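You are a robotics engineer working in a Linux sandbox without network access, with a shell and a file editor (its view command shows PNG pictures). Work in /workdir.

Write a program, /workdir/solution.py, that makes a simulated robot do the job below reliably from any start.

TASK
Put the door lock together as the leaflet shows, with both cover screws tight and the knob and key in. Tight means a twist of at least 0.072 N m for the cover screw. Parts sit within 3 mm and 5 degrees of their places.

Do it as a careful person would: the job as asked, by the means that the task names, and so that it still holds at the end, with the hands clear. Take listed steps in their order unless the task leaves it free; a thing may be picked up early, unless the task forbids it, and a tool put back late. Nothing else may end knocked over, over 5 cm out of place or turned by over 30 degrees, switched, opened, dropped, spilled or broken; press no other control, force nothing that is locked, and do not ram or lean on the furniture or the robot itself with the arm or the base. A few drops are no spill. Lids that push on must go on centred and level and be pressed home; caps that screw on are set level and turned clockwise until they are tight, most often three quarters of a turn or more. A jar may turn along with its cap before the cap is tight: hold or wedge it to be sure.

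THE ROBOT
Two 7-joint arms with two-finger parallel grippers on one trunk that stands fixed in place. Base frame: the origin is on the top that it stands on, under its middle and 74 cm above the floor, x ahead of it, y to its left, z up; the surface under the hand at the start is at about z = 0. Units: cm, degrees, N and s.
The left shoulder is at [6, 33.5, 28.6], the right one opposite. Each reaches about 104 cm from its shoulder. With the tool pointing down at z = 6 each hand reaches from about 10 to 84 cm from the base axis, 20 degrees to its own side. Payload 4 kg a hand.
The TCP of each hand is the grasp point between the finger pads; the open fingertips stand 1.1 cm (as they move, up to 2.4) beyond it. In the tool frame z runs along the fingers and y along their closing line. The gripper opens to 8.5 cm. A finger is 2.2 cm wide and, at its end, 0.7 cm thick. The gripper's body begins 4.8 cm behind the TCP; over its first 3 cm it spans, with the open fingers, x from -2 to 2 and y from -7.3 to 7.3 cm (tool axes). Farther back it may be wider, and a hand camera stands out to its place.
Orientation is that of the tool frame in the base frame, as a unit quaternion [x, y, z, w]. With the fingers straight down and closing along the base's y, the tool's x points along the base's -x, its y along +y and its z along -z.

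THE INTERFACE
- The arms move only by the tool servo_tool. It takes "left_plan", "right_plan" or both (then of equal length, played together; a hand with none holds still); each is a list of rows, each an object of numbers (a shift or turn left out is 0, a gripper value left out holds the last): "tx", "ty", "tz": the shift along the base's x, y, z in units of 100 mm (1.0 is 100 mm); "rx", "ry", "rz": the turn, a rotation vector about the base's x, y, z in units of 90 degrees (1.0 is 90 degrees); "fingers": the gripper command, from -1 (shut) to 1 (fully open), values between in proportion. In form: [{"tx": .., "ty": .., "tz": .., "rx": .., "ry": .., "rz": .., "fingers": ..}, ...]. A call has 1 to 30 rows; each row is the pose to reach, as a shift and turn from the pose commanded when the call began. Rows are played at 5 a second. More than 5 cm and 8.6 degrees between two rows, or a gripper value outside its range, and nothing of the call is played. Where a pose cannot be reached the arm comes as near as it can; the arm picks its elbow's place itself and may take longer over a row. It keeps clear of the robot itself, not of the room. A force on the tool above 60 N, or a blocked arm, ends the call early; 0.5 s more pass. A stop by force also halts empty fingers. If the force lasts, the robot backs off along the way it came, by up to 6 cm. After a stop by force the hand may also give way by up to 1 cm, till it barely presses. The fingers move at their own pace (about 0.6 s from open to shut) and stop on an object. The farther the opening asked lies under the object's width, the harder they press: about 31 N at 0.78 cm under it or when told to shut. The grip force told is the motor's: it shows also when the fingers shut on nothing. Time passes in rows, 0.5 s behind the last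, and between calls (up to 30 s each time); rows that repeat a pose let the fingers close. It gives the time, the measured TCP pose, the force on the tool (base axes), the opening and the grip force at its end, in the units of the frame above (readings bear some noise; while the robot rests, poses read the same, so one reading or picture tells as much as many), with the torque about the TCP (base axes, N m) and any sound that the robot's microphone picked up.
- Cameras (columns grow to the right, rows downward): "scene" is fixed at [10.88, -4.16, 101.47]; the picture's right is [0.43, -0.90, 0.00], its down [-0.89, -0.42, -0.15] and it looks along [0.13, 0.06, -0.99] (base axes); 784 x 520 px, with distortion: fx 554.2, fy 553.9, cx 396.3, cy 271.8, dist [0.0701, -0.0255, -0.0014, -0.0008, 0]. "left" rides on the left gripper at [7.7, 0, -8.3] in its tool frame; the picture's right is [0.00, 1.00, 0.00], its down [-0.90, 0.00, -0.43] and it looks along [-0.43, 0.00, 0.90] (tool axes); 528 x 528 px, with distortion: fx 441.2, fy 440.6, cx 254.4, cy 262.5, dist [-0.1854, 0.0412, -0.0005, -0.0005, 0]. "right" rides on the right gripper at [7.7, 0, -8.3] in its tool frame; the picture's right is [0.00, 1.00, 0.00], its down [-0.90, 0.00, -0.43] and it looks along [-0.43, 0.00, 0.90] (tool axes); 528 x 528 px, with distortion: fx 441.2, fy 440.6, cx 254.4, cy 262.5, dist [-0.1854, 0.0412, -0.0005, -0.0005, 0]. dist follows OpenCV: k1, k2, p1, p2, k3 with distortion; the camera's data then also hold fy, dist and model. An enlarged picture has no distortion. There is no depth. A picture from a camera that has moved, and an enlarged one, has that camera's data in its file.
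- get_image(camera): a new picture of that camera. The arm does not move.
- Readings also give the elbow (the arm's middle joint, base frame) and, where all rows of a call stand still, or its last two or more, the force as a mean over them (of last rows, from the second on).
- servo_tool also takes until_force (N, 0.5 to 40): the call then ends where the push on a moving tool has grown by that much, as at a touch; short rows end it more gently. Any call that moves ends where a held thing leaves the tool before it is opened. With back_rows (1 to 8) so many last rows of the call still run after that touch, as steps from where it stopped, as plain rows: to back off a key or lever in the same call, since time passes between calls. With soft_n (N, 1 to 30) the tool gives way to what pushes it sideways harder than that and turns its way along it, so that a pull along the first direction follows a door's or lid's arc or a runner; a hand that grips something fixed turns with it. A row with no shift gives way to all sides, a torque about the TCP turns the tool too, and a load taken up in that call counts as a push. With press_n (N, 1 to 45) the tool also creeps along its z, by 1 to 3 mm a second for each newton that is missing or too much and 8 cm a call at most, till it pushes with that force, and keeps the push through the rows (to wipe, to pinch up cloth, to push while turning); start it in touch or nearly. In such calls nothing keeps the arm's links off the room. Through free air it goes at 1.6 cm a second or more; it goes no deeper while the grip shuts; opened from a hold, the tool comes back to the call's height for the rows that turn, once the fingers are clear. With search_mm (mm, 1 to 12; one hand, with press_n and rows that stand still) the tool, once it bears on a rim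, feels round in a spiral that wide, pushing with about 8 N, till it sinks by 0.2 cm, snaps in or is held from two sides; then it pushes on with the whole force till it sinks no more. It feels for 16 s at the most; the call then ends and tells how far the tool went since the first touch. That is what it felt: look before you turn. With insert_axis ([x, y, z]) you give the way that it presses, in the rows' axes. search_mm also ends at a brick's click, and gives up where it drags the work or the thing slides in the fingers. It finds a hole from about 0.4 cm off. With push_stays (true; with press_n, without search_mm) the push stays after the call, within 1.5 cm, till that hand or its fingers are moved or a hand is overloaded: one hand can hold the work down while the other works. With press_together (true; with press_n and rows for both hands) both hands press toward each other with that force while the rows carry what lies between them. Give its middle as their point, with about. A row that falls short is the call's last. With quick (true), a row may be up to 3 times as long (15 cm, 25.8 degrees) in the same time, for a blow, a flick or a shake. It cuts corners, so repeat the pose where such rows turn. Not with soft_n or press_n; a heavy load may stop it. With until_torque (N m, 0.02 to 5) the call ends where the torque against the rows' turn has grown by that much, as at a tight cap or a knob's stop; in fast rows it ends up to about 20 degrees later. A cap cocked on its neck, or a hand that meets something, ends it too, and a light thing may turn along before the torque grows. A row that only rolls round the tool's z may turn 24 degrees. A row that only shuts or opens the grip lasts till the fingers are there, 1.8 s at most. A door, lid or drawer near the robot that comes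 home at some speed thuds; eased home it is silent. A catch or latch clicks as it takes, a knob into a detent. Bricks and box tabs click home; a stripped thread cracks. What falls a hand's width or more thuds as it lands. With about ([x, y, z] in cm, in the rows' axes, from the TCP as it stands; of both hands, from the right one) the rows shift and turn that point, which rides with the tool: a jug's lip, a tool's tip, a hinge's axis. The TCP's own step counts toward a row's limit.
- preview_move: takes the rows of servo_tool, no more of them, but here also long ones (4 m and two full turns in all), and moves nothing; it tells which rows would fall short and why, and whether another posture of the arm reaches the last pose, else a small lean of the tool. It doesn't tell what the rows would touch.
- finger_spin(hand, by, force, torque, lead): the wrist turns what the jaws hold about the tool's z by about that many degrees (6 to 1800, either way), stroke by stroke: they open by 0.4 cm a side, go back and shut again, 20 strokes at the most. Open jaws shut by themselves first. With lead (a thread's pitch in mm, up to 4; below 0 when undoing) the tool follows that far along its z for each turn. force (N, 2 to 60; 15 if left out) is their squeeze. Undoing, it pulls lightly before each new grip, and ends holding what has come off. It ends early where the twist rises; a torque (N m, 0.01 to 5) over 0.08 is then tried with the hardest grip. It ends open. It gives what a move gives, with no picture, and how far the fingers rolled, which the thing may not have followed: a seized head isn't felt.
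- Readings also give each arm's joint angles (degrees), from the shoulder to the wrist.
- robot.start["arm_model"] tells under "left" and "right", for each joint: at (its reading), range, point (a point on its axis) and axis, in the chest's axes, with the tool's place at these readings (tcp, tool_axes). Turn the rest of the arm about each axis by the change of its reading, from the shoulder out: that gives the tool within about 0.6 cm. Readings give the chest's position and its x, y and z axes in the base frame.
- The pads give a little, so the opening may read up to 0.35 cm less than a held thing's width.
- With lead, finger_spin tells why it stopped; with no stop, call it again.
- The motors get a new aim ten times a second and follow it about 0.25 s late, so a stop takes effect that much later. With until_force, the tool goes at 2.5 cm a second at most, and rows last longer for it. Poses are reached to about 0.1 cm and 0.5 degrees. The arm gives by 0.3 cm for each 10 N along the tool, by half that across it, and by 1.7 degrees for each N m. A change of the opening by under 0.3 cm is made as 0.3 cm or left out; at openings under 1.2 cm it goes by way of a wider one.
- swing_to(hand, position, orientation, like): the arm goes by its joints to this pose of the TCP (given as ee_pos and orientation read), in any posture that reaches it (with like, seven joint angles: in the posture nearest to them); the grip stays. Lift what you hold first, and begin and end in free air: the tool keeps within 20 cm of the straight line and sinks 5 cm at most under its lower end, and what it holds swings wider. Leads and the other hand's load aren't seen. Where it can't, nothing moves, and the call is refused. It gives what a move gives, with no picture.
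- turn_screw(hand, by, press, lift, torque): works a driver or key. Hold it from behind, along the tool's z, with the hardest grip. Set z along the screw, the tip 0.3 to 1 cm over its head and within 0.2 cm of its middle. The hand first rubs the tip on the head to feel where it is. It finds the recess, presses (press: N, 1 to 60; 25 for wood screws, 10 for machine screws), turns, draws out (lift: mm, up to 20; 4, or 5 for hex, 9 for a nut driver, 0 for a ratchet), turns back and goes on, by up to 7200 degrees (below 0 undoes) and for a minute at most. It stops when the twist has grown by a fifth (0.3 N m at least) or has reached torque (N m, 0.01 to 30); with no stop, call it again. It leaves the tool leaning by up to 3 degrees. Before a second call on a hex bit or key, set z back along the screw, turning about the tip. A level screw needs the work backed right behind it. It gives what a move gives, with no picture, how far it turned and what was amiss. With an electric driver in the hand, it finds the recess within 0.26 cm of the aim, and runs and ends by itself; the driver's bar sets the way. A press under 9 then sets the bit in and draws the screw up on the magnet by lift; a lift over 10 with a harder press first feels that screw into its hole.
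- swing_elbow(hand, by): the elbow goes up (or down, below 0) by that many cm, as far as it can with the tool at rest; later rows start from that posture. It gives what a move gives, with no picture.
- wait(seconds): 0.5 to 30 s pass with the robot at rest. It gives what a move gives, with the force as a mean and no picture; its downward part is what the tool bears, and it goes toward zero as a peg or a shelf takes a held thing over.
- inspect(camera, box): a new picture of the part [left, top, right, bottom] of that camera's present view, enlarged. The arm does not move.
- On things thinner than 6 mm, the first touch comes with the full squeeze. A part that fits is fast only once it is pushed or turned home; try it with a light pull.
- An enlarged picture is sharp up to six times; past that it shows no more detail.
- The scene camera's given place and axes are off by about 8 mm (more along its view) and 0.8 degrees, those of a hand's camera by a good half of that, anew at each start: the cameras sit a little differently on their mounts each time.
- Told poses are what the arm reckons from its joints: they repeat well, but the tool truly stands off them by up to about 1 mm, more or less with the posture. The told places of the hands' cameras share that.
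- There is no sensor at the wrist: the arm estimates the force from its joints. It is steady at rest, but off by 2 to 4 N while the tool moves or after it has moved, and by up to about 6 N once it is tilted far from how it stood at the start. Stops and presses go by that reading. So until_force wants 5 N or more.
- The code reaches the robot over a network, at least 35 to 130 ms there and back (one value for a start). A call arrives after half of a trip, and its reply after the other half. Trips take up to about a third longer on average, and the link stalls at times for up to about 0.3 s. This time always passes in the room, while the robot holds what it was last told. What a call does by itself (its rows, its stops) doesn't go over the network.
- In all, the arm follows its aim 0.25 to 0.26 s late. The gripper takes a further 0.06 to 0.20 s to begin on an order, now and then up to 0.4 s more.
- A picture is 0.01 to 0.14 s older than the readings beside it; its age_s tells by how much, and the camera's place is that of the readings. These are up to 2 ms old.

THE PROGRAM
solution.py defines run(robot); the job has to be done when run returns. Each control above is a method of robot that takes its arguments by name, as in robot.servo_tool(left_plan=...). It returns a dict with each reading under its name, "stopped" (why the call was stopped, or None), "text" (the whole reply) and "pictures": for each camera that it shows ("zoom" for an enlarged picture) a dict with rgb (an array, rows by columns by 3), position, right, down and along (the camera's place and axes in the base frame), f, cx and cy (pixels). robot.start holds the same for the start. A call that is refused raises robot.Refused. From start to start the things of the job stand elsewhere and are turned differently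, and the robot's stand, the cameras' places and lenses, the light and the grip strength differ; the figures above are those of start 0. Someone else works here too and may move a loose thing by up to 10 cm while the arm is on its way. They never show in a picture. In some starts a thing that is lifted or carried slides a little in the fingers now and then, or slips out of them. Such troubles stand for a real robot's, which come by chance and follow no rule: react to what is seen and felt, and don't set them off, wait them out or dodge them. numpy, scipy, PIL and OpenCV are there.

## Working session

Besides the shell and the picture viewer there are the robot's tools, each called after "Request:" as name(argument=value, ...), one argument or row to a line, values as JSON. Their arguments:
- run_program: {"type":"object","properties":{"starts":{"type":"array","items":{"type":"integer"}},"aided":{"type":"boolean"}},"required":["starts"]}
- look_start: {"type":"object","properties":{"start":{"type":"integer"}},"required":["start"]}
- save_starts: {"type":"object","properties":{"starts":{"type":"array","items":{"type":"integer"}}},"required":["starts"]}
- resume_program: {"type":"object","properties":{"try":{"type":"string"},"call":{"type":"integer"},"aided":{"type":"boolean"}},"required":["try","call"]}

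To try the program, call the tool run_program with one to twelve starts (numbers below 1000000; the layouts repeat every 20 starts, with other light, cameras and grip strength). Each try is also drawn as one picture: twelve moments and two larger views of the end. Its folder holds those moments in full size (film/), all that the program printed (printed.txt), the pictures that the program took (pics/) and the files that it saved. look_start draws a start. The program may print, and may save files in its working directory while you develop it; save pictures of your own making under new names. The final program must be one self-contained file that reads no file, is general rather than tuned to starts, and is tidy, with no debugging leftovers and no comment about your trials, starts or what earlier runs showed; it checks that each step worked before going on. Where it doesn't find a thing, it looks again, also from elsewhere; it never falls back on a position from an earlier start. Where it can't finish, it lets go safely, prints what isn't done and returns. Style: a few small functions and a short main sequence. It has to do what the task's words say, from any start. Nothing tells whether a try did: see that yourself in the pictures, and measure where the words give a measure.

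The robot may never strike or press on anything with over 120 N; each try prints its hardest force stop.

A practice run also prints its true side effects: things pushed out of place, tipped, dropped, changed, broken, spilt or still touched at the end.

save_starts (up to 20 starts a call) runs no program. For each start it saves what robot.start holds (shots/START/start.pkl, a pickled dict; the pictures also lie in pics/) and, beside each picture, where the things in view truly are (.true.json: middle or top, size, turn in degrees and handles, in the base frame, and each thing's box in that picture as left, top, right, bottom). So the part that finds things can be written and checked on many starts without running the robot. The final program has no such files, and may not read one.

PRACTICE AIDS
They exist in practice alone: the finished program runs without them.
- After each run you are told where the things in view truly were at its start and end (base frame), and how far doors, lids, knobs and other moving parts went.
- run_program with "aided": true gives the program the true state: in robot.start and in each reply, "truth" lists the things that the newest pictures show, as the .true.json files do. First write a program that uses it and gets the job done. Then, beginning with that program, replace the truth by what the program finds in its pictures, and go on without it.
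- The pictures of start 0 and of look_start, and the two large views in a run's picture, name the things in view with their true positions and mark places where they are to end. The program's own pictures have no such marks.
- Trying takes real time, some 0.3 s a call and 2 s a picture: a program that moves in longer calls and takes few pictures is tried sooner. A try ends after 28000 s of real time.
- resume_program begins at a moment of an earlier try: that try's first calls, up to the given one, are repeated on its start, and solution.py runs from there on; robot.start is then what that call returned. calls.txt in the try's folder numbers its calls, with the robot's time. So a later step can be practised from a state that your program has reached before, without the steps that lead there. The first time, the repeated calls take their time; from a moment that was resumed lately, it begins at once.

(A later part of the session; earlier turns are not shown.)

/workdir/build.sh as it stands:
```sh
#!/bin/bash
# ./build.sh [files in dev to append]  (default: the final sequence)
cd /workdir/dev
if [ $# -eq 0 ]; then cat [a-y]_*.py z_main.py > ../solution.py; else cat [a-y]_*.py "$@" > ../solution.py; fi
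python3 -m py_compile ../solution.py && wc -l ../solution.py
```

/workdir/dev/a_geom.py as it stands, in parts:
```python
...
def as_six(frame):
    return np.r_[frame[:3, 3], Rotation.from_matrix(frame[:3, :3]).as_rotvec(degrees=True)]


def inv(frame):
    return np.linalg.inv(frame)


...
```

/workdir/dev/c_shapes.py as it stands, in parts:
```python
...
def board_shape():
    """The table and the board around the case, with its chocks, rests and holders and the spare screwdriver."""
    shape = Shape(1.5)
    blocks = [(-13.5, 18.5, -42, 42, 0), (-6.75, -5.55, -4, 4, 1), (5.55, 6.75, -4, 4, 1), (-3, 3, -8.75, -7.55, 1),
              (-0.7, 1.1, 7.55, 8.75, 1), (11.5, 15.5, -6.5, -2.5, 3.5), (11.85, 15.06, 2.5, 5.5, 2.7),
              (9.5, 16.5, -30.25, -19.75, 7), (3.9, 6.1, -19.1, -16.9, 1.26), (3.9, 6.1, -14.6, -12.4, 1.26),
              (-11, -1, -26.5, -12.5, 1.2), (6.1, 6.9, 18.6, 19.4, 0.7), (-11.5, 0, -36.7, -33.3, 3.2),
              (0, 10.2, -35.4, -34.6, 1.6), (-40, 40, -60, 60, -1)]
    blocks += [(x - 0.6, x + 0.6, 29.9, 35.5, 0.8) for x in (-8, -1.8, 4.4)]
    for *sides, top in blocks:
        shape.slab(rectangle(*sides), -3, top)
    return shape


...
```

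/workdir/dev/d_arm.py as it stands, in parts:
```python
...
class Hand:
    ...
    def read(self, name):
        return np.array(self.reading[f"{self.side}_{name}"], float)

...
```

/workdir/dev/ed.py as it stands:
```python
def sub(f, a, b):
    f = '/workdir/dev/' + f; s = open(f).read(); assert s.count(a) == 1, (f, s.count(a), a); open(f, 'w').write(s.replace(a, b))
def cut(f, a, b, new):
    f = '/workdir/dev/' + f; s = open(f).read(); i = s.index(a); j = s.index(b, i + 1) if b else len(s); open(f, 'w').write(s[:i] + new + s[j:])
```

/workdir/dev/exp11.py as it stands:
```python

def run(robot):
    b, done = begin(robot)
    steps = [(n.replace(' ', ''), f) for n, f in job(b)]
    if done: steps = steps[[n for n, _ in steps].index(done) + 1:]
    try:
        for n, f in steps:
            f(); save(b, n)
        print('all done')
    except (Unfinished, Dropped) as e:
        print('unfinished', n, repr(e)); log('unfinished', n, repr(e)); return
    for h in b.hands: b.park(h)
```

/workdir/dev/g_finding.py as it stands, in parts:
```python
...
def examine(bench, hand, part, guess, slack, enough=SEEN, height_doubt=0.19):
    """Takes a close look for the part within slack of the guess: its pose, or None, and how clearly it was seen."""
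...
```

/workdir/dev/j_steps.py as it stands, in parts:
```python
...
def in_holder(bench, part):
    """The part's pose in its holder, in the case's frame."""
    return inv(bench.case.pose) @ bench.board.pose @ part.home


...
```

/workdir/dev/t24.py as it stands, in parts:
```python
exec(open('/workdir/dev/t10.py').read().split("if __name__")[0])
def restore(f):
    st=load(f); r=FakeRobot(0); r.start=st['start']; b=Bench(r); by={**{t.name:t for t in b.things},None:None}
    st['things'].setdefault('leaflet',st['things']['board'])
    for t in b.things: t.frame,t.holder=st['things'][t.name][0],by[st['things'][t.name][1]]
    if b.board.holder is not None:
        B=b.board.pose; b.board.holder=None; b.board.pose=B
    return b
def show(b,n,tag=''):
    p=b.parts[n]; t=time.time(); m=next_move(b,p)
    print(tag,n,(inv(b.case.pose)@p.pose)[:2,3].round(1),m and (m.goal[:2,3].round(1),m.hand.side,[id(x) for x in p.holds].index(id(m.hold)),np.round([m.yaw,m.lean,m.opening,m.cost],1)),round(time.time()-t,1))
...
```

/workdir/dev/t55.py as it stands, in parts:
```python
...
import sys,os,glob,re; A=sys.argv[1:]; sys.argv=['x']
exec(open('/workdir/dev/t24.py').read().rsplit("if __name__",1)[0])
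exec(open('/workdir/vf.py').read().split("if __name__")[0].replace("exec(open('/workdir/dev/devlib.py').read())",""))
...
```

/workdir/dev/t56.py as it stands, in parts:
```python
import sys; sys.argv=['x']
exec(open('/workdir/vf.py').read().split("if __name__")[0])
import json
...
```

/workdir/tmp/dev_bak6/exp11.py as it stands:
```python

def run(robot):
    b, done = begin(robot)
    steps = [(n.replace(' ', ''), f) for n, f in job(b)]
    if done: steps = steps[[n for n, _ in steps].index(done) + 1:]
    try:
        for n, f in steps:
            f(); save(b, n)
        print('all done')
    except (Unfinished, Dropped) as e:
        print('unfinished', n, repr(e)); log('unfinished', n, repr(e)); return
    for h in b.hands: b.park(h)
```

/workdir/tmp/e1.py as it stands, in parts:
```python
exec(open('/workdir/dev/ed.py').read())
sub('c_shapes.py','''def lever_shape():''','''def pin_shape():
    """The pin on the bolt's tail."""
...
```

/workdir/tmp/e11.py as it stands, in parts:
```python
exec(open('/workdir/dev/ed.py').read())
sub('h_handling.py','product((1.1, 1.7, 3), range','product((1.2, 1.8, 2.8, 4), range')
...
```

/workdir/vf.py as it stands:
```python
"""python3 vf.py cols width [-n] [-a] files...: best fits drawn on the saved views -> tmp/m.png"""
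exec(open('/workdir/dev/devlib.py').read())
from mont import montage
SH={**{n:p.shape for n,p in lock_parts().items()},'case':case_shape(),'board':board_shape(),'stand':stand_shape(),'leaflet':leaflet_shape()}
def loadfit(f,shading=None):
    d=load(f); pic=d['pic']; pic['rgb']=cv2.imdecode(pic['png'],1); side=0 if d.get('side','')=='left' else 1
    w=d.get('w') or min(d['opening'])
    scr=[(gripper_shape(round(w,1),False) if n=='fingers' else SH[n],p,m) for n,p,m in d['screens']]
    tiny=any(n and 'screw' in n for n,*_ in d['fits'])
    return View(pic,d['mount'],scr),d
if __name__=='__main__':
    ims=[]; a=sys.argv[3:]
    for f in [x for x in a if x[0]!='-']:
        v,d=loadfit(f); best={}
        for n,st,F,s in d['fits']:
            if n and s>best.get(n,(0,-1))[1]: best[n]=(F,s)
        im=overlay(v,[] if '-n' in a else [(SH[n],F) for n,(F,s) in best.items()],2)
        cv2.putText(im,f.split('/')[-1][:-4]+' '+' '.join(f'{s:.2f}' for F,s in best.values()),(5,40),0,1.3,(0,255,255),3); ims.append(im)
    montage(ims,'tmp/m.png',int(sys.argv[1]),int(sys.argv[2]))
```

View /workdir/tmp/m.png

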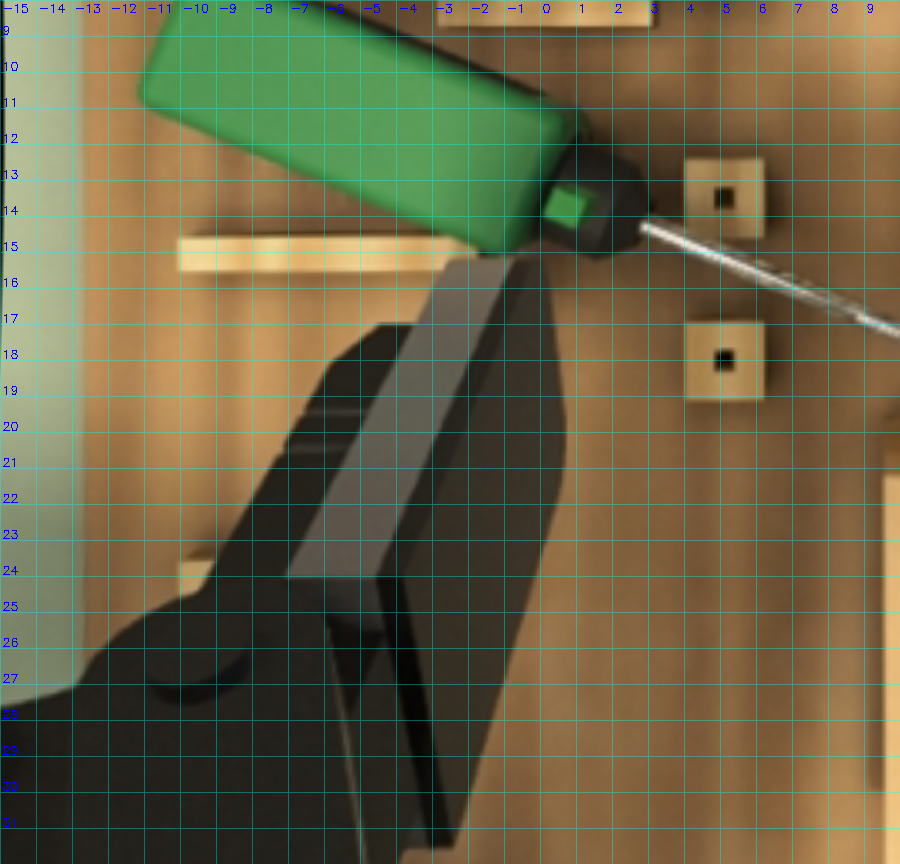

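```bash
cd /workdir && python3 - <<'E'
exec(open('/workdir/dev/ed.py').read())
sub('c_shapes.py',"""              (-11, -1, -26.5, -12.5, 1.2), (6.1, 6.9, 18.6, 19.4, 0.7), (-11.5, 0, -36.7, -33.3, 3.2),
              (0, 10.2, -35.4, -34.6, 1.6), (-40, 40, -60, 60, -1)]
""","""              (-10.1, -1.9, -15.6, -14.4, 1.2), (-10.1, -1.9, -24.6, -23.4, 1.2), (6.1, 6.9, 18.6, 19.4, 0.7),
              (-11.5, 0, -36.7, -33.3, 3.2), (0, 10.2, -35.4, -34.6, 1.6), (-40, 40, -60, 60, -1)]
""")
E
./build.sh; cat > dev/t57.py <<'E'
import sys,os; sys.argv=['x']
exec(open('/workdir/dev/t24.py').read().rsplit("if __name__",1)[0])
exec(open('/workdir/vf.py').read().split("if __name__")[0].replace("exec(open('/workdir/dev/devlib.py').read())",""))
b=restore('runs/043_start17/state_screw2.pkl'); p=b.parts['driver']; p.frame=None
for n in (389,383,394,399,438):
    v,d=loadfit(f'runs/047_start17/fits/{n}_ex0.pkl'); b.case.pose=d['case']; b.look=lambda *a:v
    SHP={id(s):n for n,s in SH.items()}; v.screens=[(({t.name:t.shape for t in b.things}.get(SHP.get(id(s)),s)),q,m) for s,q,m in v.screens]
    F,s=examine(b,b.hands[0],p,d['fits'][1][1],1.0)
    print(n,None if F is None else as_six(inv(b.case.pose)@F).round(2),round(s,2))
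    if n==389: G=F
p.pose=G
seat,p.seat=p.seat,in_holder(b,p)
show(b,'driver')
E
python3 dev/t57.py
```

```text
1941 ../solution.py
389 [  11.02  -17.56    2.14 -114.7    23.3   114.75] 0.77
383 [  11.27  -17.6     2.16 -114.72   23.3   114.78] 0.64
394 [  10.99  -17.51    2.11 -114.78   23.28  114.79] 0.66
399 None 0.0
438 [  10.89  -17.59    2.13 -114.53   23.58  114.57] 0.77
 driver [ 10.9 -17.6] None 15.7
```

```bash
cd /workdir && ./build.sh debug.py exp11.py
```

```text
2029 ../solution.py
```

Request:
run_program(
  starts=[40,41,42,43,44,45,47,48],
)

```text
start 40: the program ran to its end; ended at 767 s after 452 calls; force stops 0; side effects: none; picture: runs/048_start40/film.png
truly, at the start (base frame, cm): dead bolt middle [18.0, 10.4, 1.5], turned 49.0 degrees; lock lever middle [26.0, 26.2, 2.0], turned -90.0 degrees; lock lever middle [32.2, 26.2, 2.0], turned -90.0 degrees; lock lever middle [38.4, 26.2, 2.0], turned -90.0 degrees; latch follower middle [42.3, 14.5, 2.2], turned -79.0 degrees; spring latch middle [47.5, 13.5, 1.9], turned -90.0 degrees; lock cover middle [28.0, -26.0, 2.9], turned -90.0 degrees; door knob middle [47.5, -11.0, 5.1], turned -90.0 degrees; door key middle [47.7, -2.5, 4.8], turned -90.0 degrees; cover screw middle [41.4, -15.6, 1.3], turned 35.0 degrees; cover screw middle [45.8, -21.2, 1.3], turned 51.0 degrees; electric cross screwdriver middle [46.9, -31.5, 16.9], turned -90.0 degrees; way bar (green end pushed in: it drives in; red: o middle [46.4, -31.5, 11.8], slid to 0.5 (shut -0.5, open 0.5); electric cross screwdriver shaft middle [47.0, -31.5, 6.5], turned to -0.0 degrees (shut 0.0, open 360.0); tool block middle [47.0, -31.5, 4.5], turned -90.0 degrees; lock case middle [34.0, -6.5, 2.5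], turned -90.0 degrees
truly, at the end (base frame, cm): dead bolt middle [31.7, -2.4, 2.3], turned -91.0 degrees; lock lever middle [31.6, -4.8, 2.6], turned -91.0 degrees; lock lever middle [31.6, -4.8, 2.3], turned -91.0 degrees; lock lever middle [31.6, -4.9, 2.0], turned -91.0 degrees; latch follower middle [36.3, -9.3, 2.3], turned -91.0 degrees; spring latch middle [36.4, -4.3, 2.3], turned -91.0 degrees; lock cover middle [34.0, -6.5, 4.0], turned -91.0 degrees; door knob middle [36.3, -9.2, 5.2], turned -91.0 degrees; door key middle [34.2, -4.6, 4.7], turned -91.0 degrees; cover screw middle [34.1, -2.0, 2.8], turned 13.0 degrees; cover screw middle [30.9, -12.2, 2.8], turned -67.0 degrees; orange gym shorts middle [49.5, -64.1, 4.1], its own corners (two of the hem, then the upper outer ends) [[53.2, -66.3, 0.6], [52.4, -58.1, 0.6], [52.0, -56.6, 3.2], [60.6, -65.2, 1.9]], the middle of its top edge [50.9, -57.1, 7.6], 17% lying open; washing tub middle [48.5, -62.5, 5.0], turned -90.0 degrees; cross screwdriver middle [34.0, -41.5, 2.5], turned 0.0 degrees; electric cross screwdriver middle [46.7, -31.3, 16.9], turned -90.0 degrees; way bar (green end pushed in: it drives in; red: o middle [46.3, -31.4, 11.8], slid to 0.5 (shut -0.5, open 0.5)
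truly, parts that move: way bar (green end pushed in: it drives in; red: o slides from -5 (shut) to 5 (open) mm: 5 at the start, 5 to 5 on the way, 5 at the end; electric cross screwdriver shaft turns from 0 (shut) to 360 (open) degrees: -0 at the start, -4664.4 to -0 on the way, -4664.4 at the end
all done

start 41: the program ran to its end; ended at 1227 s after 813 calls; force stops 0; side effects: none; picture: runs/048_start41/film.png
truly, at the start (base frame, cm): dead bolt middle [10.8, 6.6, 1.3], turned -140.0 degrees; lock lever middle [21.0, 26.2, 2.0], turned -90.0 degrees; lock lever middle [27.2, 26.2, 2.0], turned -90.0 degrees; lock lever middle [33.4, 26.2, 2.0], turned -90.0 degrees; latch follower middle [39.1, 15.2, 2.2], turned -91.0 degrees; spring latch middle [42.4, 26.9, 1.9], turned 130.0 degrees; lock cover middle [23.0, -26.0, 2.9], turned -90.0 degrees; door knob middle [42.5, -11.0, 5.1], turned -90.0 degrees; door key middle [42.7, -2.5, 4.8], turned -90.0 degrees; cover screw middle [44.0, -20.7, 1.3], turned -30.0 degrees; cover screw middle [34.6, 5.0, 1.3], turned -85.0 degrees; electric cross screwdriver middle [41.9, -31.5, 16.9], turned -90.0 degrees; way bar (green end pushed in: it drives in; red: o middle [41.4, -31.5, 11.8], slid to 0.5 (shut -0.5, open 0.5); lock leaflet middle [58.7, -6.5, 13.3], turned -90.0 degrees; electric cross screwdriver shaft middle [42.0, -31.5, 6.5], turned to -0.0 degrees (shut 0.0, open 360.0); tool block middle [42.0, -31.5, 4.5], turned -90.0 degrees
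truly, at the end (base frame, cm): dead bolt middle [26.6, -2.4, 2.3], turned -91.0 degrees; lock lever middle [26.6, -4.7, 2.6], turned -91.0 degrees; latch follower middle [31.4, -9.2, 2.3], turned -91.0 degrees; spring latch middle [31.4, -4.3, 2.3], turned -91.0 degrees; lock cover middle [29.0, -6.5, 4.0], turned -90.0 degrees; door knob middle [31.4, -9.1, 5.2], turned -90.0 degrees; door key middle [29.3, -4.7, 4.7], turned -90.0 degrees; cover screw middle [25.9, -12.2, 2.8], turned 124.0 degrees; cover screw middle [29.1, -2.0, 2.8], turned 148.0 degrees; orange gym shorts middle [44.5, -64.1, 4.1], its own corners (two of the hem, then the upper outer ends) [[48.2, -66.3, 0.6], [47.4, -58.1, 0.6], [47.0, -56.6, 3.2], [55.6, -65.2, 1.9]], the middle of its top edge [45.9, -57.1, 7.6], 17% lying open; washing tub middle [43.5, -62.5, 5.0], turned -90.0 degrees; cross screwdriver middle [29.0, -41.5, 2.5], turned 0.0 degrees; electric cross screwdriver middle [41.7, -31.2, 16.9], turned -90.0 degrees; way bar (green end pushed in: it drives in; red: o middle [41.3, -31.3, 11.8], slid to 0.5 (shut -0.5, open 0.5)
truly, parts that move: way bar (green end pushed in: it drives in; red: o slides from -5 (shut) to 5 (open) mm: 5 at the start, 5 to 5 on the way, 5 at the end; electric cross screwdriver shaft turns from 0 (shut) to 360 (open) degrees: -0 at the start, -4568.6 to -0 on the way, -4568.6 at the end
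all done

start 42: the program ran to its end; ended at 734 s after 467 calls; force stops 0; side effects: none; picture: runs/048_start42/film.png
truly, at the start (base frame, cm): dead bolt middle [25.6, 14.7, 1.9], turned -130.0 degrees; lock lever middle [26.0, 31.2, 2.0], turned -90.0 degrees; lock lever middle [32.2, 31.2, 2.0], turned -90.0 degrees; lock lever middle [38.4, 31.2, 2.0], turned -90.0 degrees; latch follower middle [47.8, 29.4, 2.2], turned -110.0 degrees; spring latch middle [47.5, 18.5, 1.9], turned -90.0 degrees; lock cover middle [28.0, -21.0, 2.9], turned -90.0 degrees; door knob middle [36.8, 14.1, 4.8], turned 166.0 degrees; door key middle [47.7, 2.5, 4.8], turned -90.0 degrees; cover screw middle [51.2, -11.6, 1.3], turned 86.0 degrees; cover screw middle [47.9, -11.9, 1.3], turned -117.0 degrees; electric cross screwdriver middle [46.9, -26.5, 16.9], turned -90.0 degrees; way bar (green end pushed in: it drives in; red: o middle [46.4, -26.5, 11.8], slid to 0.5 (shut -0.5, open 0.5); electric cross screwdriver shaft middle [47.0, -26.5, 6.5], turned to 0.0 degrees (shut 0.0, open 360.0); lock leaflet middle [63.7, -1.5, 13.3], turned -90.0 degrees; tool block middle [47.0, -26.5, 4.5], turned -90.0 degrees
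truly, at the end (base frame, cm): dead bolt middle [31.7, 2.7, 2.3], turned -91.0 degrees; lock lever middle [31.6, 0.2, 2.6], turned -91.0 degrees; spring latch middle [36.4, 0.7, 2.3], turned -91.0 degrees; lock cover middle [33.9, -1.5, 4.0], turned -91.0 degrees; door knob middle [36.3, -4.2, 5.2], turned 179.0 degrees; door key middle [34.3, 0.3, 4.7], turned -90.0 degrees; cover screw middle [30.9, -7.3, 2.8], turned 95.0 degrees; cover screw middle [34.1, 3.0, 2.8], turned 119.0 degrees; orange gym shorts middle [49.5, -59.1, 4.1], its own corners (two of the hem, then the upper outer ends) [[53.2, -61.3, 0.6], [52.4, -53.1, 0.6], [52.0, -51.6, 3.2], [60.6, -60.2, 1.9]], the middle of its top edge [50.9, -52.1, 7.6], 17% lying open; washing tub middle [48.5, -57.5, 5.0], turned -90.0 degrees; cross screwdriver middle [34.0, -36.5, 2.5], turned 0.0 degrees
truly, parts that move: way bar (green end pushed in: it drives in; red: o slides from -5 (shut) to 5 (open) mm: 5 at the start, 5 to 5 on the way, 5 at the end; electric cross screwdriver shaft turns from 0 (shut) to 360 (open) degrees: 0 at the start, -4595.4 to 0 on the way, -4595.4 at the end
all done

start 43: the program ran to its end; ended at 825 s after 536 calls; force stops 0; side effects: none; picture: runs/048_start43/film.png
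truly, at the start (base frame, cm): dead bolt middle [16.0, -9.1, 0.9], turned -104.0 degrees; lock lever middle [26.0, 26.2, 2.0], turned -90.0 degrees; lock lever middle [32.2, 26.2, 2.0], turned -90.0 degrees; lock lever middle [38.4, 26.2, 2.0], turned -90.0 degrees; latch follower middle [36.7, 16.6, 2.2], turned -86.0 degrees; spring latch middle [45.1, 15.0, 1.9], turned -64.0 degrees; lock cover middle [28.0, -26.0, 2.9], turned -90.0 degrees; door knob middle [44.8, -14.9, 4.8], turned -108.0 degrees; door key middle [47.7, -2.5, 4.8], turned -90.0 degrees; cover screw middle [42.5, -20.5, 1.3], turned 40.0 degrees; cover screw middle [50.4, -18.1, 1.3], turned 30.0 degrees; electric cross screwdriver middle [46.9, -31.5, 16.9], turned -90.0 degrees; way bar (green end pushed in: it drives in; red: o middle [46.4, -31.5, 11.8], slid to 0.5 (shut -0.5, open 0.5); tool block middle [47.0, -31.5, 4.5], turned -90.0 degrees; lock leaflet middle [63.7, -6.5, 13.3], turned -90.0 degrees; lock work board middle [36.5, -6.5, 2.3], turned -90.0 degrees
truly, at the end (base frame, cm): dead bolt middle [31.7, -2.4, 2.3], turned -92.0 degrees; lock lever middle [31.7, -4.8, 2.6], turned -91.0 degrees; latch follower middle [36.3, -9.3, 2.3], turned -92.0 degrees; spring latch middle [36.4, -4.2, 2.3], turned -91.0 degrees; lock cover middle [34.0, -6.5, 4.0], turned -91.0 degrees; door knob middle [36.3, -9.3, 5.2], turned -92.0 degrees; door key middle [34.4, -4.6, 4.7], turned -91.0 degrees; cover screw middle [34.1, -2.0, 2.8], turned -146.0 degrees; cover screw middle [30.9, -12.2, 2.8], turned -12.0 degrees; orange gym shorts middle [49.5, -64.1, 4.1], its own corners (two of the hem, then the upper outer ends) [[53.2, -66.3, 0.6], [52.4, -58.1, 0.6], [52.0, -56.6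, 3.2], [60.6, -65.2, 1.9]], the middle of its top edge [50.9, -57.1, 7.6], 17% lying open; washing tub middle [48.5, -62.5, 5.0], turned -90.0 degrees; cross screwdriver middle [34.0, -41.5, 2.5], turned 0.0 degrees; electric cross screwdriver middle [46.7, -31.5, 16.9], turned -90.0 degrees; way bar (green end pushed in: it drives in; red: o middle [46.3, -31.5, 11.8], slid to 0.5 (shut -0.5, open 0.5)
truly, parts that move: way bar (green end pushed in: it drives in; red: o slides from -5 (shut) to 5 (open) mm: 5 at the start, 5 to 5 on the way, 5 at the end; electric cross screwdriver shaft turns from 0 (shut) to 360 (open) degrees: -0.1 at the start, -4610.8 to -0.1 on the way, -4610.8 at the end
all done

start 44: the program ran to its end; ended at 1856 s after 844 calls; force stops 0; side effects: none; picture: runs/048_start44/film.png
truly, at the start (base frame, cm): dead bolt middle [13.7, -3.7, 1.6], turned 35.0 degrees; lock lever middle [21.0, 21.2, 2.0], turned -90.0 degrees; lock lever middle [27.2, 21.2, 2.0], turned -90.0 degrees; lock lever middle [33.4, 21.2, 2.0], turned -90.0 degrees; latch follower middle [35.6, 26.6, 2.2], turned -135.0 degrees; spring latch middle [41.0, 13.0, 1.9], turned -99.0 degrees; lock cover middle [23.0, -31.0, 2.9], turned -90.0 degrees; door knob middle [42.5, -16.0, 5.1], turned -90.0 degrees; door key middle [42.7, -7.5, 4.8], turned -90.0 degrees; cover screw middle [35.7, -37.8, 1.3], turned 44.0 degrees; cover screw middle [45.4, -20.7, 1.3], turned -50.0 degrees; electric cross screwdriver middle [41.9, -36.5, 16.9], turned -90.0 degrees; way bar (green end pushed in: it drives in; red: o middle [41.4, -36.5, 11.8], slid to 0.5 (shut -0.5, open 0.5); tool block middle [42.0, -36.5, 4.5], turned -90.0 degrees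; lock leaflet middle [58.7, -11.5, 13.3], turned -90.0 degrees; lock work board middle [31.5, -11.5, 2.3], turned -90.0 degrees
truly, at the end (base frame, cm): dead bolt middle [26.7, -7.4, 2.3], turned -91.0 degrees; lock lever middle [26.6, -9.8, 2.6], turned -89.0 degrees; spring latch middle [31.5, -9.2, 2.3], turned -91.0 degrees; lock cover middle [29.0, -11.5, 4.0], turned -91.0 degrees; door knob middle [31.3, -14.2, 5.2], turned -90.0 degrees; door key middle [29.4, -9.7, 4.7], turned -89.0 degrees; cover screw middle [25.9, -17.2, 2.8], turned -64.0 degrees; cover screw middle [29.1, -7.0, 2.8], turned -72.0 degrees; washing tub middle [43.5, -67.5, 5.0], turned -90.0 degrees; orange gym shorts middle [44.5, -69.1, 4.1], its own corners (two of the hem, then the upper outer ends) [[48.2, -71.3, 0.6], [47.4, -63.1, 0.6], [47.0, -61.6, 3.2], [55.6, -70.2, 1.9]], the middle of its top edge [45.9, -62.1, 7.6], 17% lying open; cross screwdriver middle [29.0, -46.5, 2.5], turned 0.0 degrees; electric cross screwdriver middle [41.6, -36.3, 16.9], turned -90.0 degrees; way bar (green end pushed in: it drives in; red: o middle [41.2, -36.4, 11.8], slid to 0.5 (shut -0.5, open 0.5); tool block middle [41.9, -36.5, 4.5], turned -90.0 degrees
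truly, parts that move: way bar (green end pushed in: it drives in; red: o slides from -5 (shut) to 5 (open) mm: 5 at the start, 5 to 5 on the way, 5 at the end; electric cross screwdriver shaft turns from 0 (shut) to 360 (open) degrees: -0 at the start, -4660.8 to 0.2 on the way, -4660.8 at the end
all done

start 45: the program ran to its end; ended at 1740 s after 1195 calls; force stops 0; side effects: none; picture: runs/048_start45/film.png
truly, at the start (base frame, cm): dead bolt middle [14.1, -8.7, 0.9], turned -175.0 degrees; lock lever middle [26.0, 26.2, 2.0], turned -90.0 degrees; lock lever middle [32.2, 26.2, 2.0], turned -90.0 degrees; lock lever middle [38.4, 26.2, 2.0], turned -90.0 degrees; latch follower middle [51.4, 12.1, 2.2], turned -148.0 degrees; spring latch middle [46.1, 12.6, 1.9], turned 95.0 degrees; lock cover middle [28.0, -26.0, 2.9], turned -90.0 degrees; door knob middle [49.0, -18.8, 4.8], turned 97.0 degrees; door key middle [47.7, -2.5, 4.8], turned -90.0 degrees; cover screw middle [48.7, -23.2, 1.3], turned -14.0 degrees; cover screw middle [38.9, -29.3, 1.3], turned -79.0 degrees; electric cross screwdriver middle [46.9, -31.5, 16.9], turned -90.0 degrees; way bar (green end pushed in: it drives in; red: o middle [46.4, -31.5, 11.8], slid to 0.5 (shut -0.5, open 0.5); electric cross screwdriver shaft middle [47.0, -31.5, 6.5], turned to -0.0 degrees (shut 0.0, open 360.0); tool block middle [47.0, -31.5, 4.5], turned -90.0 degrees; cross screwdriver middle [34.0, -41.5, 2.5], turned 0.0 degrees
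truly, at the end (base frame, cm): dead bolt middle [31.6, -2.4, 2.3], turned -91.0 degrees; latch follower middle [36.4, -9.3, 2.3], turned -90.0 degrees; spring latch middle [36.4, -4.3, 2.3], turned -91.0 degrees; lock cover middle [34.0, -6.5, 4.0], turned -91.0 degrees; door knob middle [45.1, 16.6, 2.6], turned -28.0 degrees; door key middle [47.7, -2.5, 4.8], turned -90.0 degrees; electric cross screwdriver middle [47.0, -31.4, 16.9], turned -90.0 degrees; way bar (green end pushed in: it drives in; red: o middle [46.5, -31.4, 11.9], slid to 0.5 (shut -0.5, open 0.5); tool block middle [46.9, -31.5, 4.5], turned -90.0 degrees; cross screwdriver middle [34.0, -41.5, 2.5], turned 0.0 degrees; washing tub middle [48.5, -62.5, 5.0], turned -90.0 degrees; orange gym shorts middle [49.5, -64.1, 4.1], its own corners (two of the hem, then the upper outer ends) [[53.2, -66.3, 0.6], [52.4, -58.1, 0.6], [52.0, -56.6, 3.2], [60.6, -65.2, 1.9]], the middle of its top edge [50.9, -57.1, 7.6], 17% lying open
truly, parts that move: way bar (green end pushed in: it drives in; red: o slides from -5 (shut) to 5 (open) mm: 5 at the start, 5 to 5 on the way, 5 at the end; electric cross screwdriver shaft turns from 0 (shut) to 360 (open) degrees: -0 at the start, -4626.6 to -0 on the way, -4626.6 at the end
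unfinished knob Unfinished('the knob was not found')

start 47: the program ran to its end; ended at 817 s after 523 calls; force stops 0; side effects: none; picture: runs/048_start47/film.png
truly, at the start (base frame, cm): dead bolt middle [20.2, 3.9, 1.9], turned 101.0 degrees; lock lever middle [26.0, 26.2, 2.0], turned -90.0 degrees; lock lever middle [32.2, 26.2, 2.0], turned -90.0 degrees; lock lever middle [38.4, 26.2, 2.0], turned -90.0 degrees; latch follower middle [42.7, 20.4, 2.2], turned -46.0 degrees; spring latch middle [42.7, 11.5, 1.9], turned -142.0 degrees; lock cover middle [28.0, -26.0, 2.9], turned -90.0 degrees; door knob middle [46.9, -21.2, 4.8], turned -66.0 degrees; door key middle [47.7, -2.5, 4.8], turned -90.0 degrees; cover screw middle [46.4, 1.8, 1.3], turned -3.0 degrees; cover screw middle [49.5, -6.6, 1.3], turned -69.0 degrees; electric cross screwdriver middle [46.9, -31.5, 16.9], turned -90.0 degrees; way bar (green end pushed in: it drives in; red: o middle [46.4, -31.5, 11.8], slid to 0.5 (shut -0.5, open 0.5); electric cross screwdriver shaft middle [47.0, -31.5, 6.5], turned to -0.0 degrees (shut 0.0, open 360.0); tool block middle [47.0, -31.5, 4.5], turned -90.0 degrees; lock leaflet middle [63.7, -6.5, 13.3], turned -90.0 degrees
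truly, at the end (base frame, cm): dead bolt middle [31.7, -2.4, 2.3], turned -91.0 degrees; lock lever middle [31.6, -4.8, 2.6], turned -91.0 degrees; latch follower middle [36.3, -9.3, 2.3], turned -92.0 degrees; spring latch middle [36.5, -4.2, 2.3], turned -91.0 degrees; lock cover middle [34.0, -6.5, 4.0], turned -92.0 degrees; door knob middle [36.3, -9.2, 5.1], turned -92.0 degrees; door key middle [34.4, -4.7, 4.7], turned -92.0 degrees; cover screw middle [30.9, -12.2, 2.8], turned 8.0 degrees; cover screw middle [34.1, -2.0, 2.8], turned 57.0 degrees; orange gym shorts middle [49.5, -64.1, 4.1], its own corners (two of the hem, then the upper outer ends) [[53.2, -66.3, 0.6], [52.4, -58.1, 0.6], [52.0, -56.6, 3.2], [60.6, -65.2, 1.9]], the middle of its top edge [50.9, -57.1, 7.6], 17% lying open; washing tub middle [48.5, -62.5, 5.0], turned -90.0 degrees; cross screwdriver middle [34.0, -41.5, 2.5], turned 0.0 degrees; electric cross screwdriver middle [46.9, -31.4, 16.9], turned -90.0 degrees; way bar (green end pushed in: it drives in; red: o middle [46.5, -31.4, 11.8], slid to 0.5 (shut -0.5, open 0.5)
truly, parts that move: way bar (green end pushed in: it drives in; red: o slides from -5 (shut) to 5 (open) mm: 5 at the start, 5 to 5 on the way, 5 at the end; electric cross screwdriver shaft turns from 0 (shut) to 360 (open) degrees: -0 at the start, -4587.1 to -0 on the way, -4587.1 at the end
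all done

start 48: the program ran to its end; ended at 702 s after 449 calls; force stops 0; side effects: none; picture: runs/048_start48/film.png
truly, at the start (base frame, cm): dead bolt middle [10.4, 0.8, 0.9], turned 125.0 degrees; lock lever middle [21.0, 26.2, 2.0], turned -90.0 degrees; lock lever middle [27.2, 26.2, 2.0], turned -90.0 degrees; lock lever middle [33.4, 26.2, 2.0], turned -90.0 degrees; latch follower middle [30.3, 14.3, 2.2], turned -153.0 degrees; spring latch middle [42.9, 24.4, 1.9], turned -70.0 degrees; lock cover middle [23.0, -26.0, 2.9], turned -90.0 degrees; door knob middle [41.6, 7.0, 4.8], turned -87.0 degrees; door key middle [42.7, -2.5, 4.8], turned -90.0 degrees; cover screw middle [38.2, -16.0, 1.3], turned 28.0 degrees; cover screw middle [32.1, -30.0, 1.3], turned -44.0 degrees; electric cross screwdriver middle [41.9, -31.5, 16.9], turned -90.0 degrees; way bar (green end pushed in: it drives in; red: o middle [41.4, -31.5, 11.8], slid to 0.5 (shut -0.5, open 0.5); tool block middle [42.0, -31.5, 4.5], turned -90.0 degrees; lock leaflet middle [58.7, -6.5, 13.3], turned -90.0 degrees; cross screwdriver middle [29.0, -41.5, 2.5], turned 0.0 degrees
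truly, at the end (base frame, cm): dead bolt middle [26.7, -2.3, 2.3], turned -91.0 degrees; lock lever middle [26.6, -4.8, 2.6], turned -91.0 degrees; latch follower middle [31.3, -9.2, 2.3], turned -92.0 degrees; spring latch middle [31.5, -4.2, 2.3], turned -91.0 degrees; lock cover middle [29.0, -6.4, 4.0], turned -91.0 degrees; door knob middle [31.3, -9.1, 5.2], turned -92.0 degrees; door key middle [29.4, -4.6, 4.7], turned -90.0 degrees; cover screw middle [29.1, -1.9, 2.8], turned 21.0 degrees; cover screw middle [25.9, -12.2, 2.8], turned -132.0 degrees; orange gym shorts middle [44.5, -64.1, 4.1], its own corners (two of the hem, then the upper outer ends) [[48.2, -66.3, 0.6], [47.4, -58.1, 0.6], [47.0, -56.6, 3.2], [55.6, -65.2, 1.9]], the middle of its top edge [45.9, -57.1, 7.6], 17% lying open; washing tub middle [43.5, -62.5, 5.0], turned -90.0 degrees; cross screwdriver middle [29.0, -41.5, 2.5], turned 0.0 degrees; electric cross screwdriver middle [41.8, -31.5, 16.9], turned -90.0 degrees; way bar (green end pushed in: it drives in; red: o middle [41.4, -31.5, 11.8], slid to 0.5 (shut -0.5, open 0.5)
truly, parts that move: way bar (green end pushed in: it drives in; red: o slides from -5 (shut) to 5 (open) mm: 5 at the start, 5 to 5 on the way, 5 at the end; electric cross screwdriver shaft turns from 0 (shut) to 360 (open) degrees: -0 at the start, -4640.2 to -0 on the way, -4640.2 at the end
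all done
```

```bash
cd /workdir; python3 sm.py runs/048_*; grep -n "knob\|=====\|DROPPED\|STOP" runs/048_start45/log.txt | grep -v "was asked" | cut -c1-150 | head -90
```

```text
048_start40 448 fin:N4 dea lev1 lev2 lev3 fol lat:s1 cov:s2 scr1:p2s2l1 scr2:s2 tig kno key
048_start41 809 fin:N3 dea:s7 lev1 lev2 lev3 fol lat:s9 cov:l2 scr1:p2s12l2N4 scr2:p6f6s43l1D1 tig kno key:p2D1
048_start42 463 fin:N4 dea:s1 lev1 lev2 lev3 fol lat cov scr1:p2s1 scr2:p2f1s2N1 tig:s3 kno key
048_start43 532 fin:N5 dea lev1 lev2 lev3 fol lat cov scr1:p2s2l1 scr2:p4s5l3 tig kno:s1 key
048_start44 840 fin:N8 dea:p5f1s2D1N9 lev1 lev2 lev3 fol:s1 lat:p2D1 cov:s1 scr1:p2s2 scr2:p8f13s29l1 tig:s1 kno key
048_start45 1195 fin:N13 dea lev1 lev2 lev3 fol:s1 lat:f1s3N1 cov scr1:s5l2 scr2:p4f1s36l1N1 tig FAIL kno:p3f3s1D1N294
048_start47 519 fin:N10 dea lev1 lev2 lev3 fol:p2D1 lat cov scr1:p3f3s4l1 scr2:p2s5l1 tig kno:s1 key
048_start48 445 fin:N3 dea lev1 lev2 lev3 fol:s1 lat cov scr1:p2s3l1N1 scr2:p2s5 tig:s1 kno key:s1
4:[44] examine knob l 0.25 (4: 0.25) 0.25 13.40 -4.35 0.23 | 0.0 0.0 -0.1 NO
5:[45] examine knob l 0.10 (4: 0.20) 0.20 7.93 18.46 -0.08 | 0.0 0.0 0.0 NO
6:[46] examine knob l 0.26 (4: 0.26) 0.25 -23.09 5.03 -1.08 | 0.0 0.0 37.5 NO
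7:[51] examine knob l 0.18 (4: 0.20) 0.20 -7.04 33.45 -0.08 | 0.0 0.0 15.0 NO
8:[52] examine knob l 0.21 (4: 0.34) 0.27 20.03 23.42 -1.08 | 0.0 0.0 45.0 NO
9:[53] examine knob l 0.16 (4: 0.16) 0.15 9.53 26.13 -0.08 | 0.0 0.0 37.5 NO
10:[54] examine knob l 0.21 (4: 0.21) 0.20 3.53 33.41 0.72 | 0.0 0.0 30.0 NO
11:[62] examine knob r 0.26 (4: 0.29) 0.29 13.50 -4.50 0.30 | 0.0 0.0 0.0 NO
12:[63] examine knob r 0.14 (4: 0.25) 0.25 21.27 5.98 -1.00 | 0.0 0.0 22.6 NO
13:[64] examine knob r 0.21 (4: 0.26) 0.16 22.71 14.76 -1.00 | 0.0 0.0 15.1 NO
14:[65] examine knob r 0.21 (4: 0.25) 0.23 4.75 -17.16 1.25 | 0.0 0.0 7.6 NO
17:[71] examine knob r 0.18 (4: 0.18) 0.17 13.50 -4.50 0.30 | 0.0 0.0 0.0 NO
18:[72] examine knob r 1.00 0.98 15.06 -12.33 -0.16 | -0.0 0.0 15.6 1.00
20:[73] ===== findingtheparts t 132.7
38:[106] ===== deadbolt t 178.6
54:[129] ===== lever1 t 201.3
70:[157] ===== lever2 t 239.8
86:[182] ===== lever3 t 267.6
103:[207] ===== follower t 294.5
144:[268] ===== latch t 408.0
158:[295] ===== cover t 442.0
204:[352] ===== screw1 t 502.7
206:[352] PLAN knob 15.10 -12.08 -0.27 | 0.1 0.0 15.9 -> [13.5 -4.3] right hold 0 [255.5 -10.    6.4   1. ]
207:[360] examine knob r 0.80 0.74 15.09 -12.36 0.12 | 0.1 -0.1 8.3 0.80
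208:[362] examine knob r 0.69 (4: 0.73) 0.71 15.06 -12.34 0.04 | 0.1 0.0 3.7 0.69
279:[421] examine knob r 0.92 0.93 13.51 -4.56 0.45 | 0.1 -0.1 2.8 0.92
281:[426] examine knob r 0.98 0.98 13.55 -4.53 0.37 | 0.1 -0.1 8.2 0.98
282:[426] PLAN knob 13.55 -4.53 0.37 | 0.1 -0.1 8.2 -> [13.5 -4.3] right hold 0 [328.1 -10.    6.4   1. ]
283:[429] examine knob r 0.74 0.94 13.58 -4.50 0.34 | 0.1 -0.1 5.5 0.74
284:[431] examine knob r 0.86 0.87 13.58 -4.50 0.30 | 0.1 -0.1 8.2 0.86
322:[465] examine knob r 0.82 0.93 13.59 -4.43 0.45 | 0.1 -0.1 0.1 0.82
376:[529] ===== screw2 t 779.0
387:[548]   STOP turn_screw the twist has grown
395:[560]   STOP turn_screw the twist has grown
406:[574] ===== tightening t 881.9
407:[574] PLAN knob 13.54 -3.85 0.29 | 0.1 0.1 2.1 -> [ 2.4 -2.7] right hold 0 [300.3 -10.    6.4   1. ]
408:[578] examine knob r 0.79 0.95 13.61 -4.06 0.45 | 0.2 -0.1 -5.9 0.79
409:[580] examine knob r 0.79 0.81 13.59 -4.05 0.42 | 0.2 -0.1 -8.8 0.79
413:[585]   STOP servo_tool stopped in row 13 (right hand): the held thing left the tool; the commanded pose is now th
414:[585] DROPPED knob -0.00 14.03 3.96 | 0.0 0.1 0.1 w 0.0 None
415:[596] examine knob l 0.14 (4: 0.24) 0.19 13.50 -4.25 0.21 | 0.1 0.0 0.3 NO
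416:[597] examine knob l 0.47 (4: 0.56) 0.55 0.57 12.54 0.32 | -52.1 56.8 73.2 NO
417:[598] examine knob l 0.23 (4: 0.34) 0.34 20.24 15.46 -0.69 | -52.1 56.8 73.2 NO
418:[599] examine knob l 0.26 (4: 0.32) 0.32 20.32 4.53 -0.71 | -52.1 56.8 73.2 NO
419:[600] examine knob l 0.06 (4: 0.30) 0.29 -0.59 23.65 0.34 | 54.9 55.3 -76.9 NO
420:[601] examine knob l 0.17 (4: 0.33) 0.30 3.95 30.77 1.15 | -52.1 56.8 73.2 NO
421:[602] examine knob l 0.19 (4: 0.26) 0.23 22.47 22.80 0.26 | 96.5 13.9 -135.4 NO
422:[603] examine knob l 0.27 (4: 0.27) 0.24 6.06 1.11 2.72 | 58.0 53.4 -81.3 NO
423:[607] examine knob l 0.25 (4: 0.28) 0.28 13.50 -4.25 0.21 | 0.1 0.0 0.3 NO
424:[608] examine knob l 0.52 (4: 0.55) 0.55 0.62 12.56 0.32 | -52.1 56.8 73.2 NO
425:[609] examine knob l 0.61 (4: 0.69) 0.68 1.53 23.96 0.02 | 58.1 53.9 -80.2 0.69
426:[610] examine knob l 0.21 (4: 0.30) 0.30 23.22 23.01 0.26 | 96.5 13.9 -135.4 NO
427:[611] examine knob l 0.26 (4: 0.31) 0.27 20.40 4.56 -0.71 | -52.1 56.8 73.2 NO
428:[612] examine knob l 0.21 (4: 0.38) 0.38 20.84 -10.76 -0.73 | -55.2 54.9 77.6 NO
429:[613] examine knob l 0.17 (4: 0.23) 0.23 25.79 23.61 -0.68 | 99.2 9.7 -139.1 NO
430:[614] examine knob l 0.18 (4: 0.28) 0.26 6.53 1.25 2.58 | 58.0 53.4 -81.3 NO
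432:[617] examine knob l 0.30 (4: 0.34) 0.34 1.53 23.96 0.02 | 58.1 53.9 -80.2 NO
434:[622] examine knob l 0.30 (4: 0.38) 0.37 1.53 23.96 0.02 | 58.1 53.9 -80.2 NO
436:[627] examine knob l 0.35 (4: 0.42) 0.39 1.53 23.96 0.02 | 58.1 53.9 -80.2 NO
437:[633] examine knob l 0.40 (4: 0.53) 0.53 0.39 12.55 0.32 | -48.9 58.6 68.7 NO
438:[634] examine knob l 0.21 (4: 0.23) 0.23 0.49 17.88 -0.05 | 0.1 0.1 -7.1 NO
439:[635] examine knob l 0.19 (4: 0.21) 0.19 20.08 20.03 -0.68 | -52.1 56.8 73.2 NO
440:[636] examine knob l 0.21 (4: 0.39) 0.37 20.37 4.37 -0.71 | -52.1 56.8 73.2 NO
441:[637] examine knob l 0.19 (4: 0.33) 0.33 20.09 18.76 -0.68 | -52.1 56.8 73.2 NO
442:[638] examine knob l 0.25 (4: 0.36) 0.33 20.29 15.48 -0.69 | -52.1 56.8 73.2 NO
443:[639] examine knob l 0.34 (4: 0.40) 0.39 2.86 23.68 0.34 | 64.3 49.0 -90.1 NO
444:[640] examine knob l 0.21 (4: 0.27) 0.27 5.84 4.95 2.60 | 54.9 55.3 -76.9 NO
445:[648] examine knob r 0.25 (4: 0.34) 0.34 13.61 -4.12 0.36 | 0.1 -0.0 1.7 NO
446:[649] examine knob r 0.54 (4: 0.56) 0.56 0.12 12.73 0.44 | -53.0 56.3 74.3 NO
447:[650] examine knob r 0.28 (4: 0.30) 0.29 21.55 4.96 -0.55 | -62.4 50.1 87.5 NO
448:[651] examine knob r 0.13 (4: 0.20) 0.20 -1.97 -14.50 1.61 | 103.7 1.7 -145.3 NO
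449:[652] examine knob r 0.25 (4: 0.28) 0.17 0.54 15.67 0.07 | 0.1 -0.0 -28.2 NO
450:[653] examine knob r 0.15 (4: 0.16) 0.16 -1.57 -14.51 1.61 | 103.7 1.7 -145.3 NO
451:[654] examine knob r 0.17 (4: 0.27) 0.27 19.54 19.75 -0.54 | -53.0 56.3 74.3 NO
452:[655] examine knob r 0.17 (4: 0.29) 0.29 11.39 5.55 1.43 | 54.1 55.8 -75.7 NO
453:[663] examine knob l 0.25 (4: 0.25) 0.24 13.50 -4.25 0.21 | 0.1 0.0 0.3 NO
454:[664] examine knob l 0.44 (4: 0.52) 0.52 0.64 12.55 0.32 | -52.1 56.8 73.2 NO
455:[665] examine knob l 0.19 (4: 0.33) 0.33 20.16 15.46 -0.69 | -52.1 56.8 73.2 NO
456:[666] examine knob l 0.24 (4: 0.31) 0.30 20.42 4.53 -0.71 | -52.1 56.8 73.2 NO
457:[667] examine knob l 0.31 (4: 0.34) 0.28 20.14 19.10 -0.68 | -52.1 56.8 73.2 NO
458:[668] examine knob l 0.24 (4: 0.26) 0.26 20.53 -10.77 -0.73 | -52.1 56.8 73.2 NO
459:[669] examine knob l 0.17 (4: 0.29) 0.29 20.16 15.73 -0.69 | 51.7 57.2 -72.5 NO
460:[670] examine knob l 0.24 (4: 0.43) 0.39 22.26 22.59 0.26 | 93.8 18.0 -131.5 NO
461:[675] examine knob l 0.26 (4: 0.26) 0.25 0.84 20.23 -0.05 | 0.1 0.1 -7.1 NO
462:[676] examine knob l 0.64 (4: 0.64) 0.62 -0.01 12.72 0.27 | -47.9 59.1 67.3 0.64
463:[677] examine knob l 0.23 (4: 0.43) 0.43 20.26 15.42 -0.69 | -52.1 56.8 73.2 NO
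464:[678] examine knob l 0.20 (4: 0.31) 0.31 20.23 20.16 -0.68 | -52.1 56.8 73.2 NO
465:[679] examine knob l 0.24 (4: 0.27) 0.27 3.37 23.30 0.34 | 67.4 46.6 -94.4 NO
466:[680] examine knob l 0.16 (4: 0.20) 0.17 12.29 64.86 -0.66 | 38.9 63.4 -54.5 NO
467:[681] examine knob l 0.17 (4: 0.19) 0.19 23.07 22.05 0.26 | -99.5 8.8 139.6 NO
```

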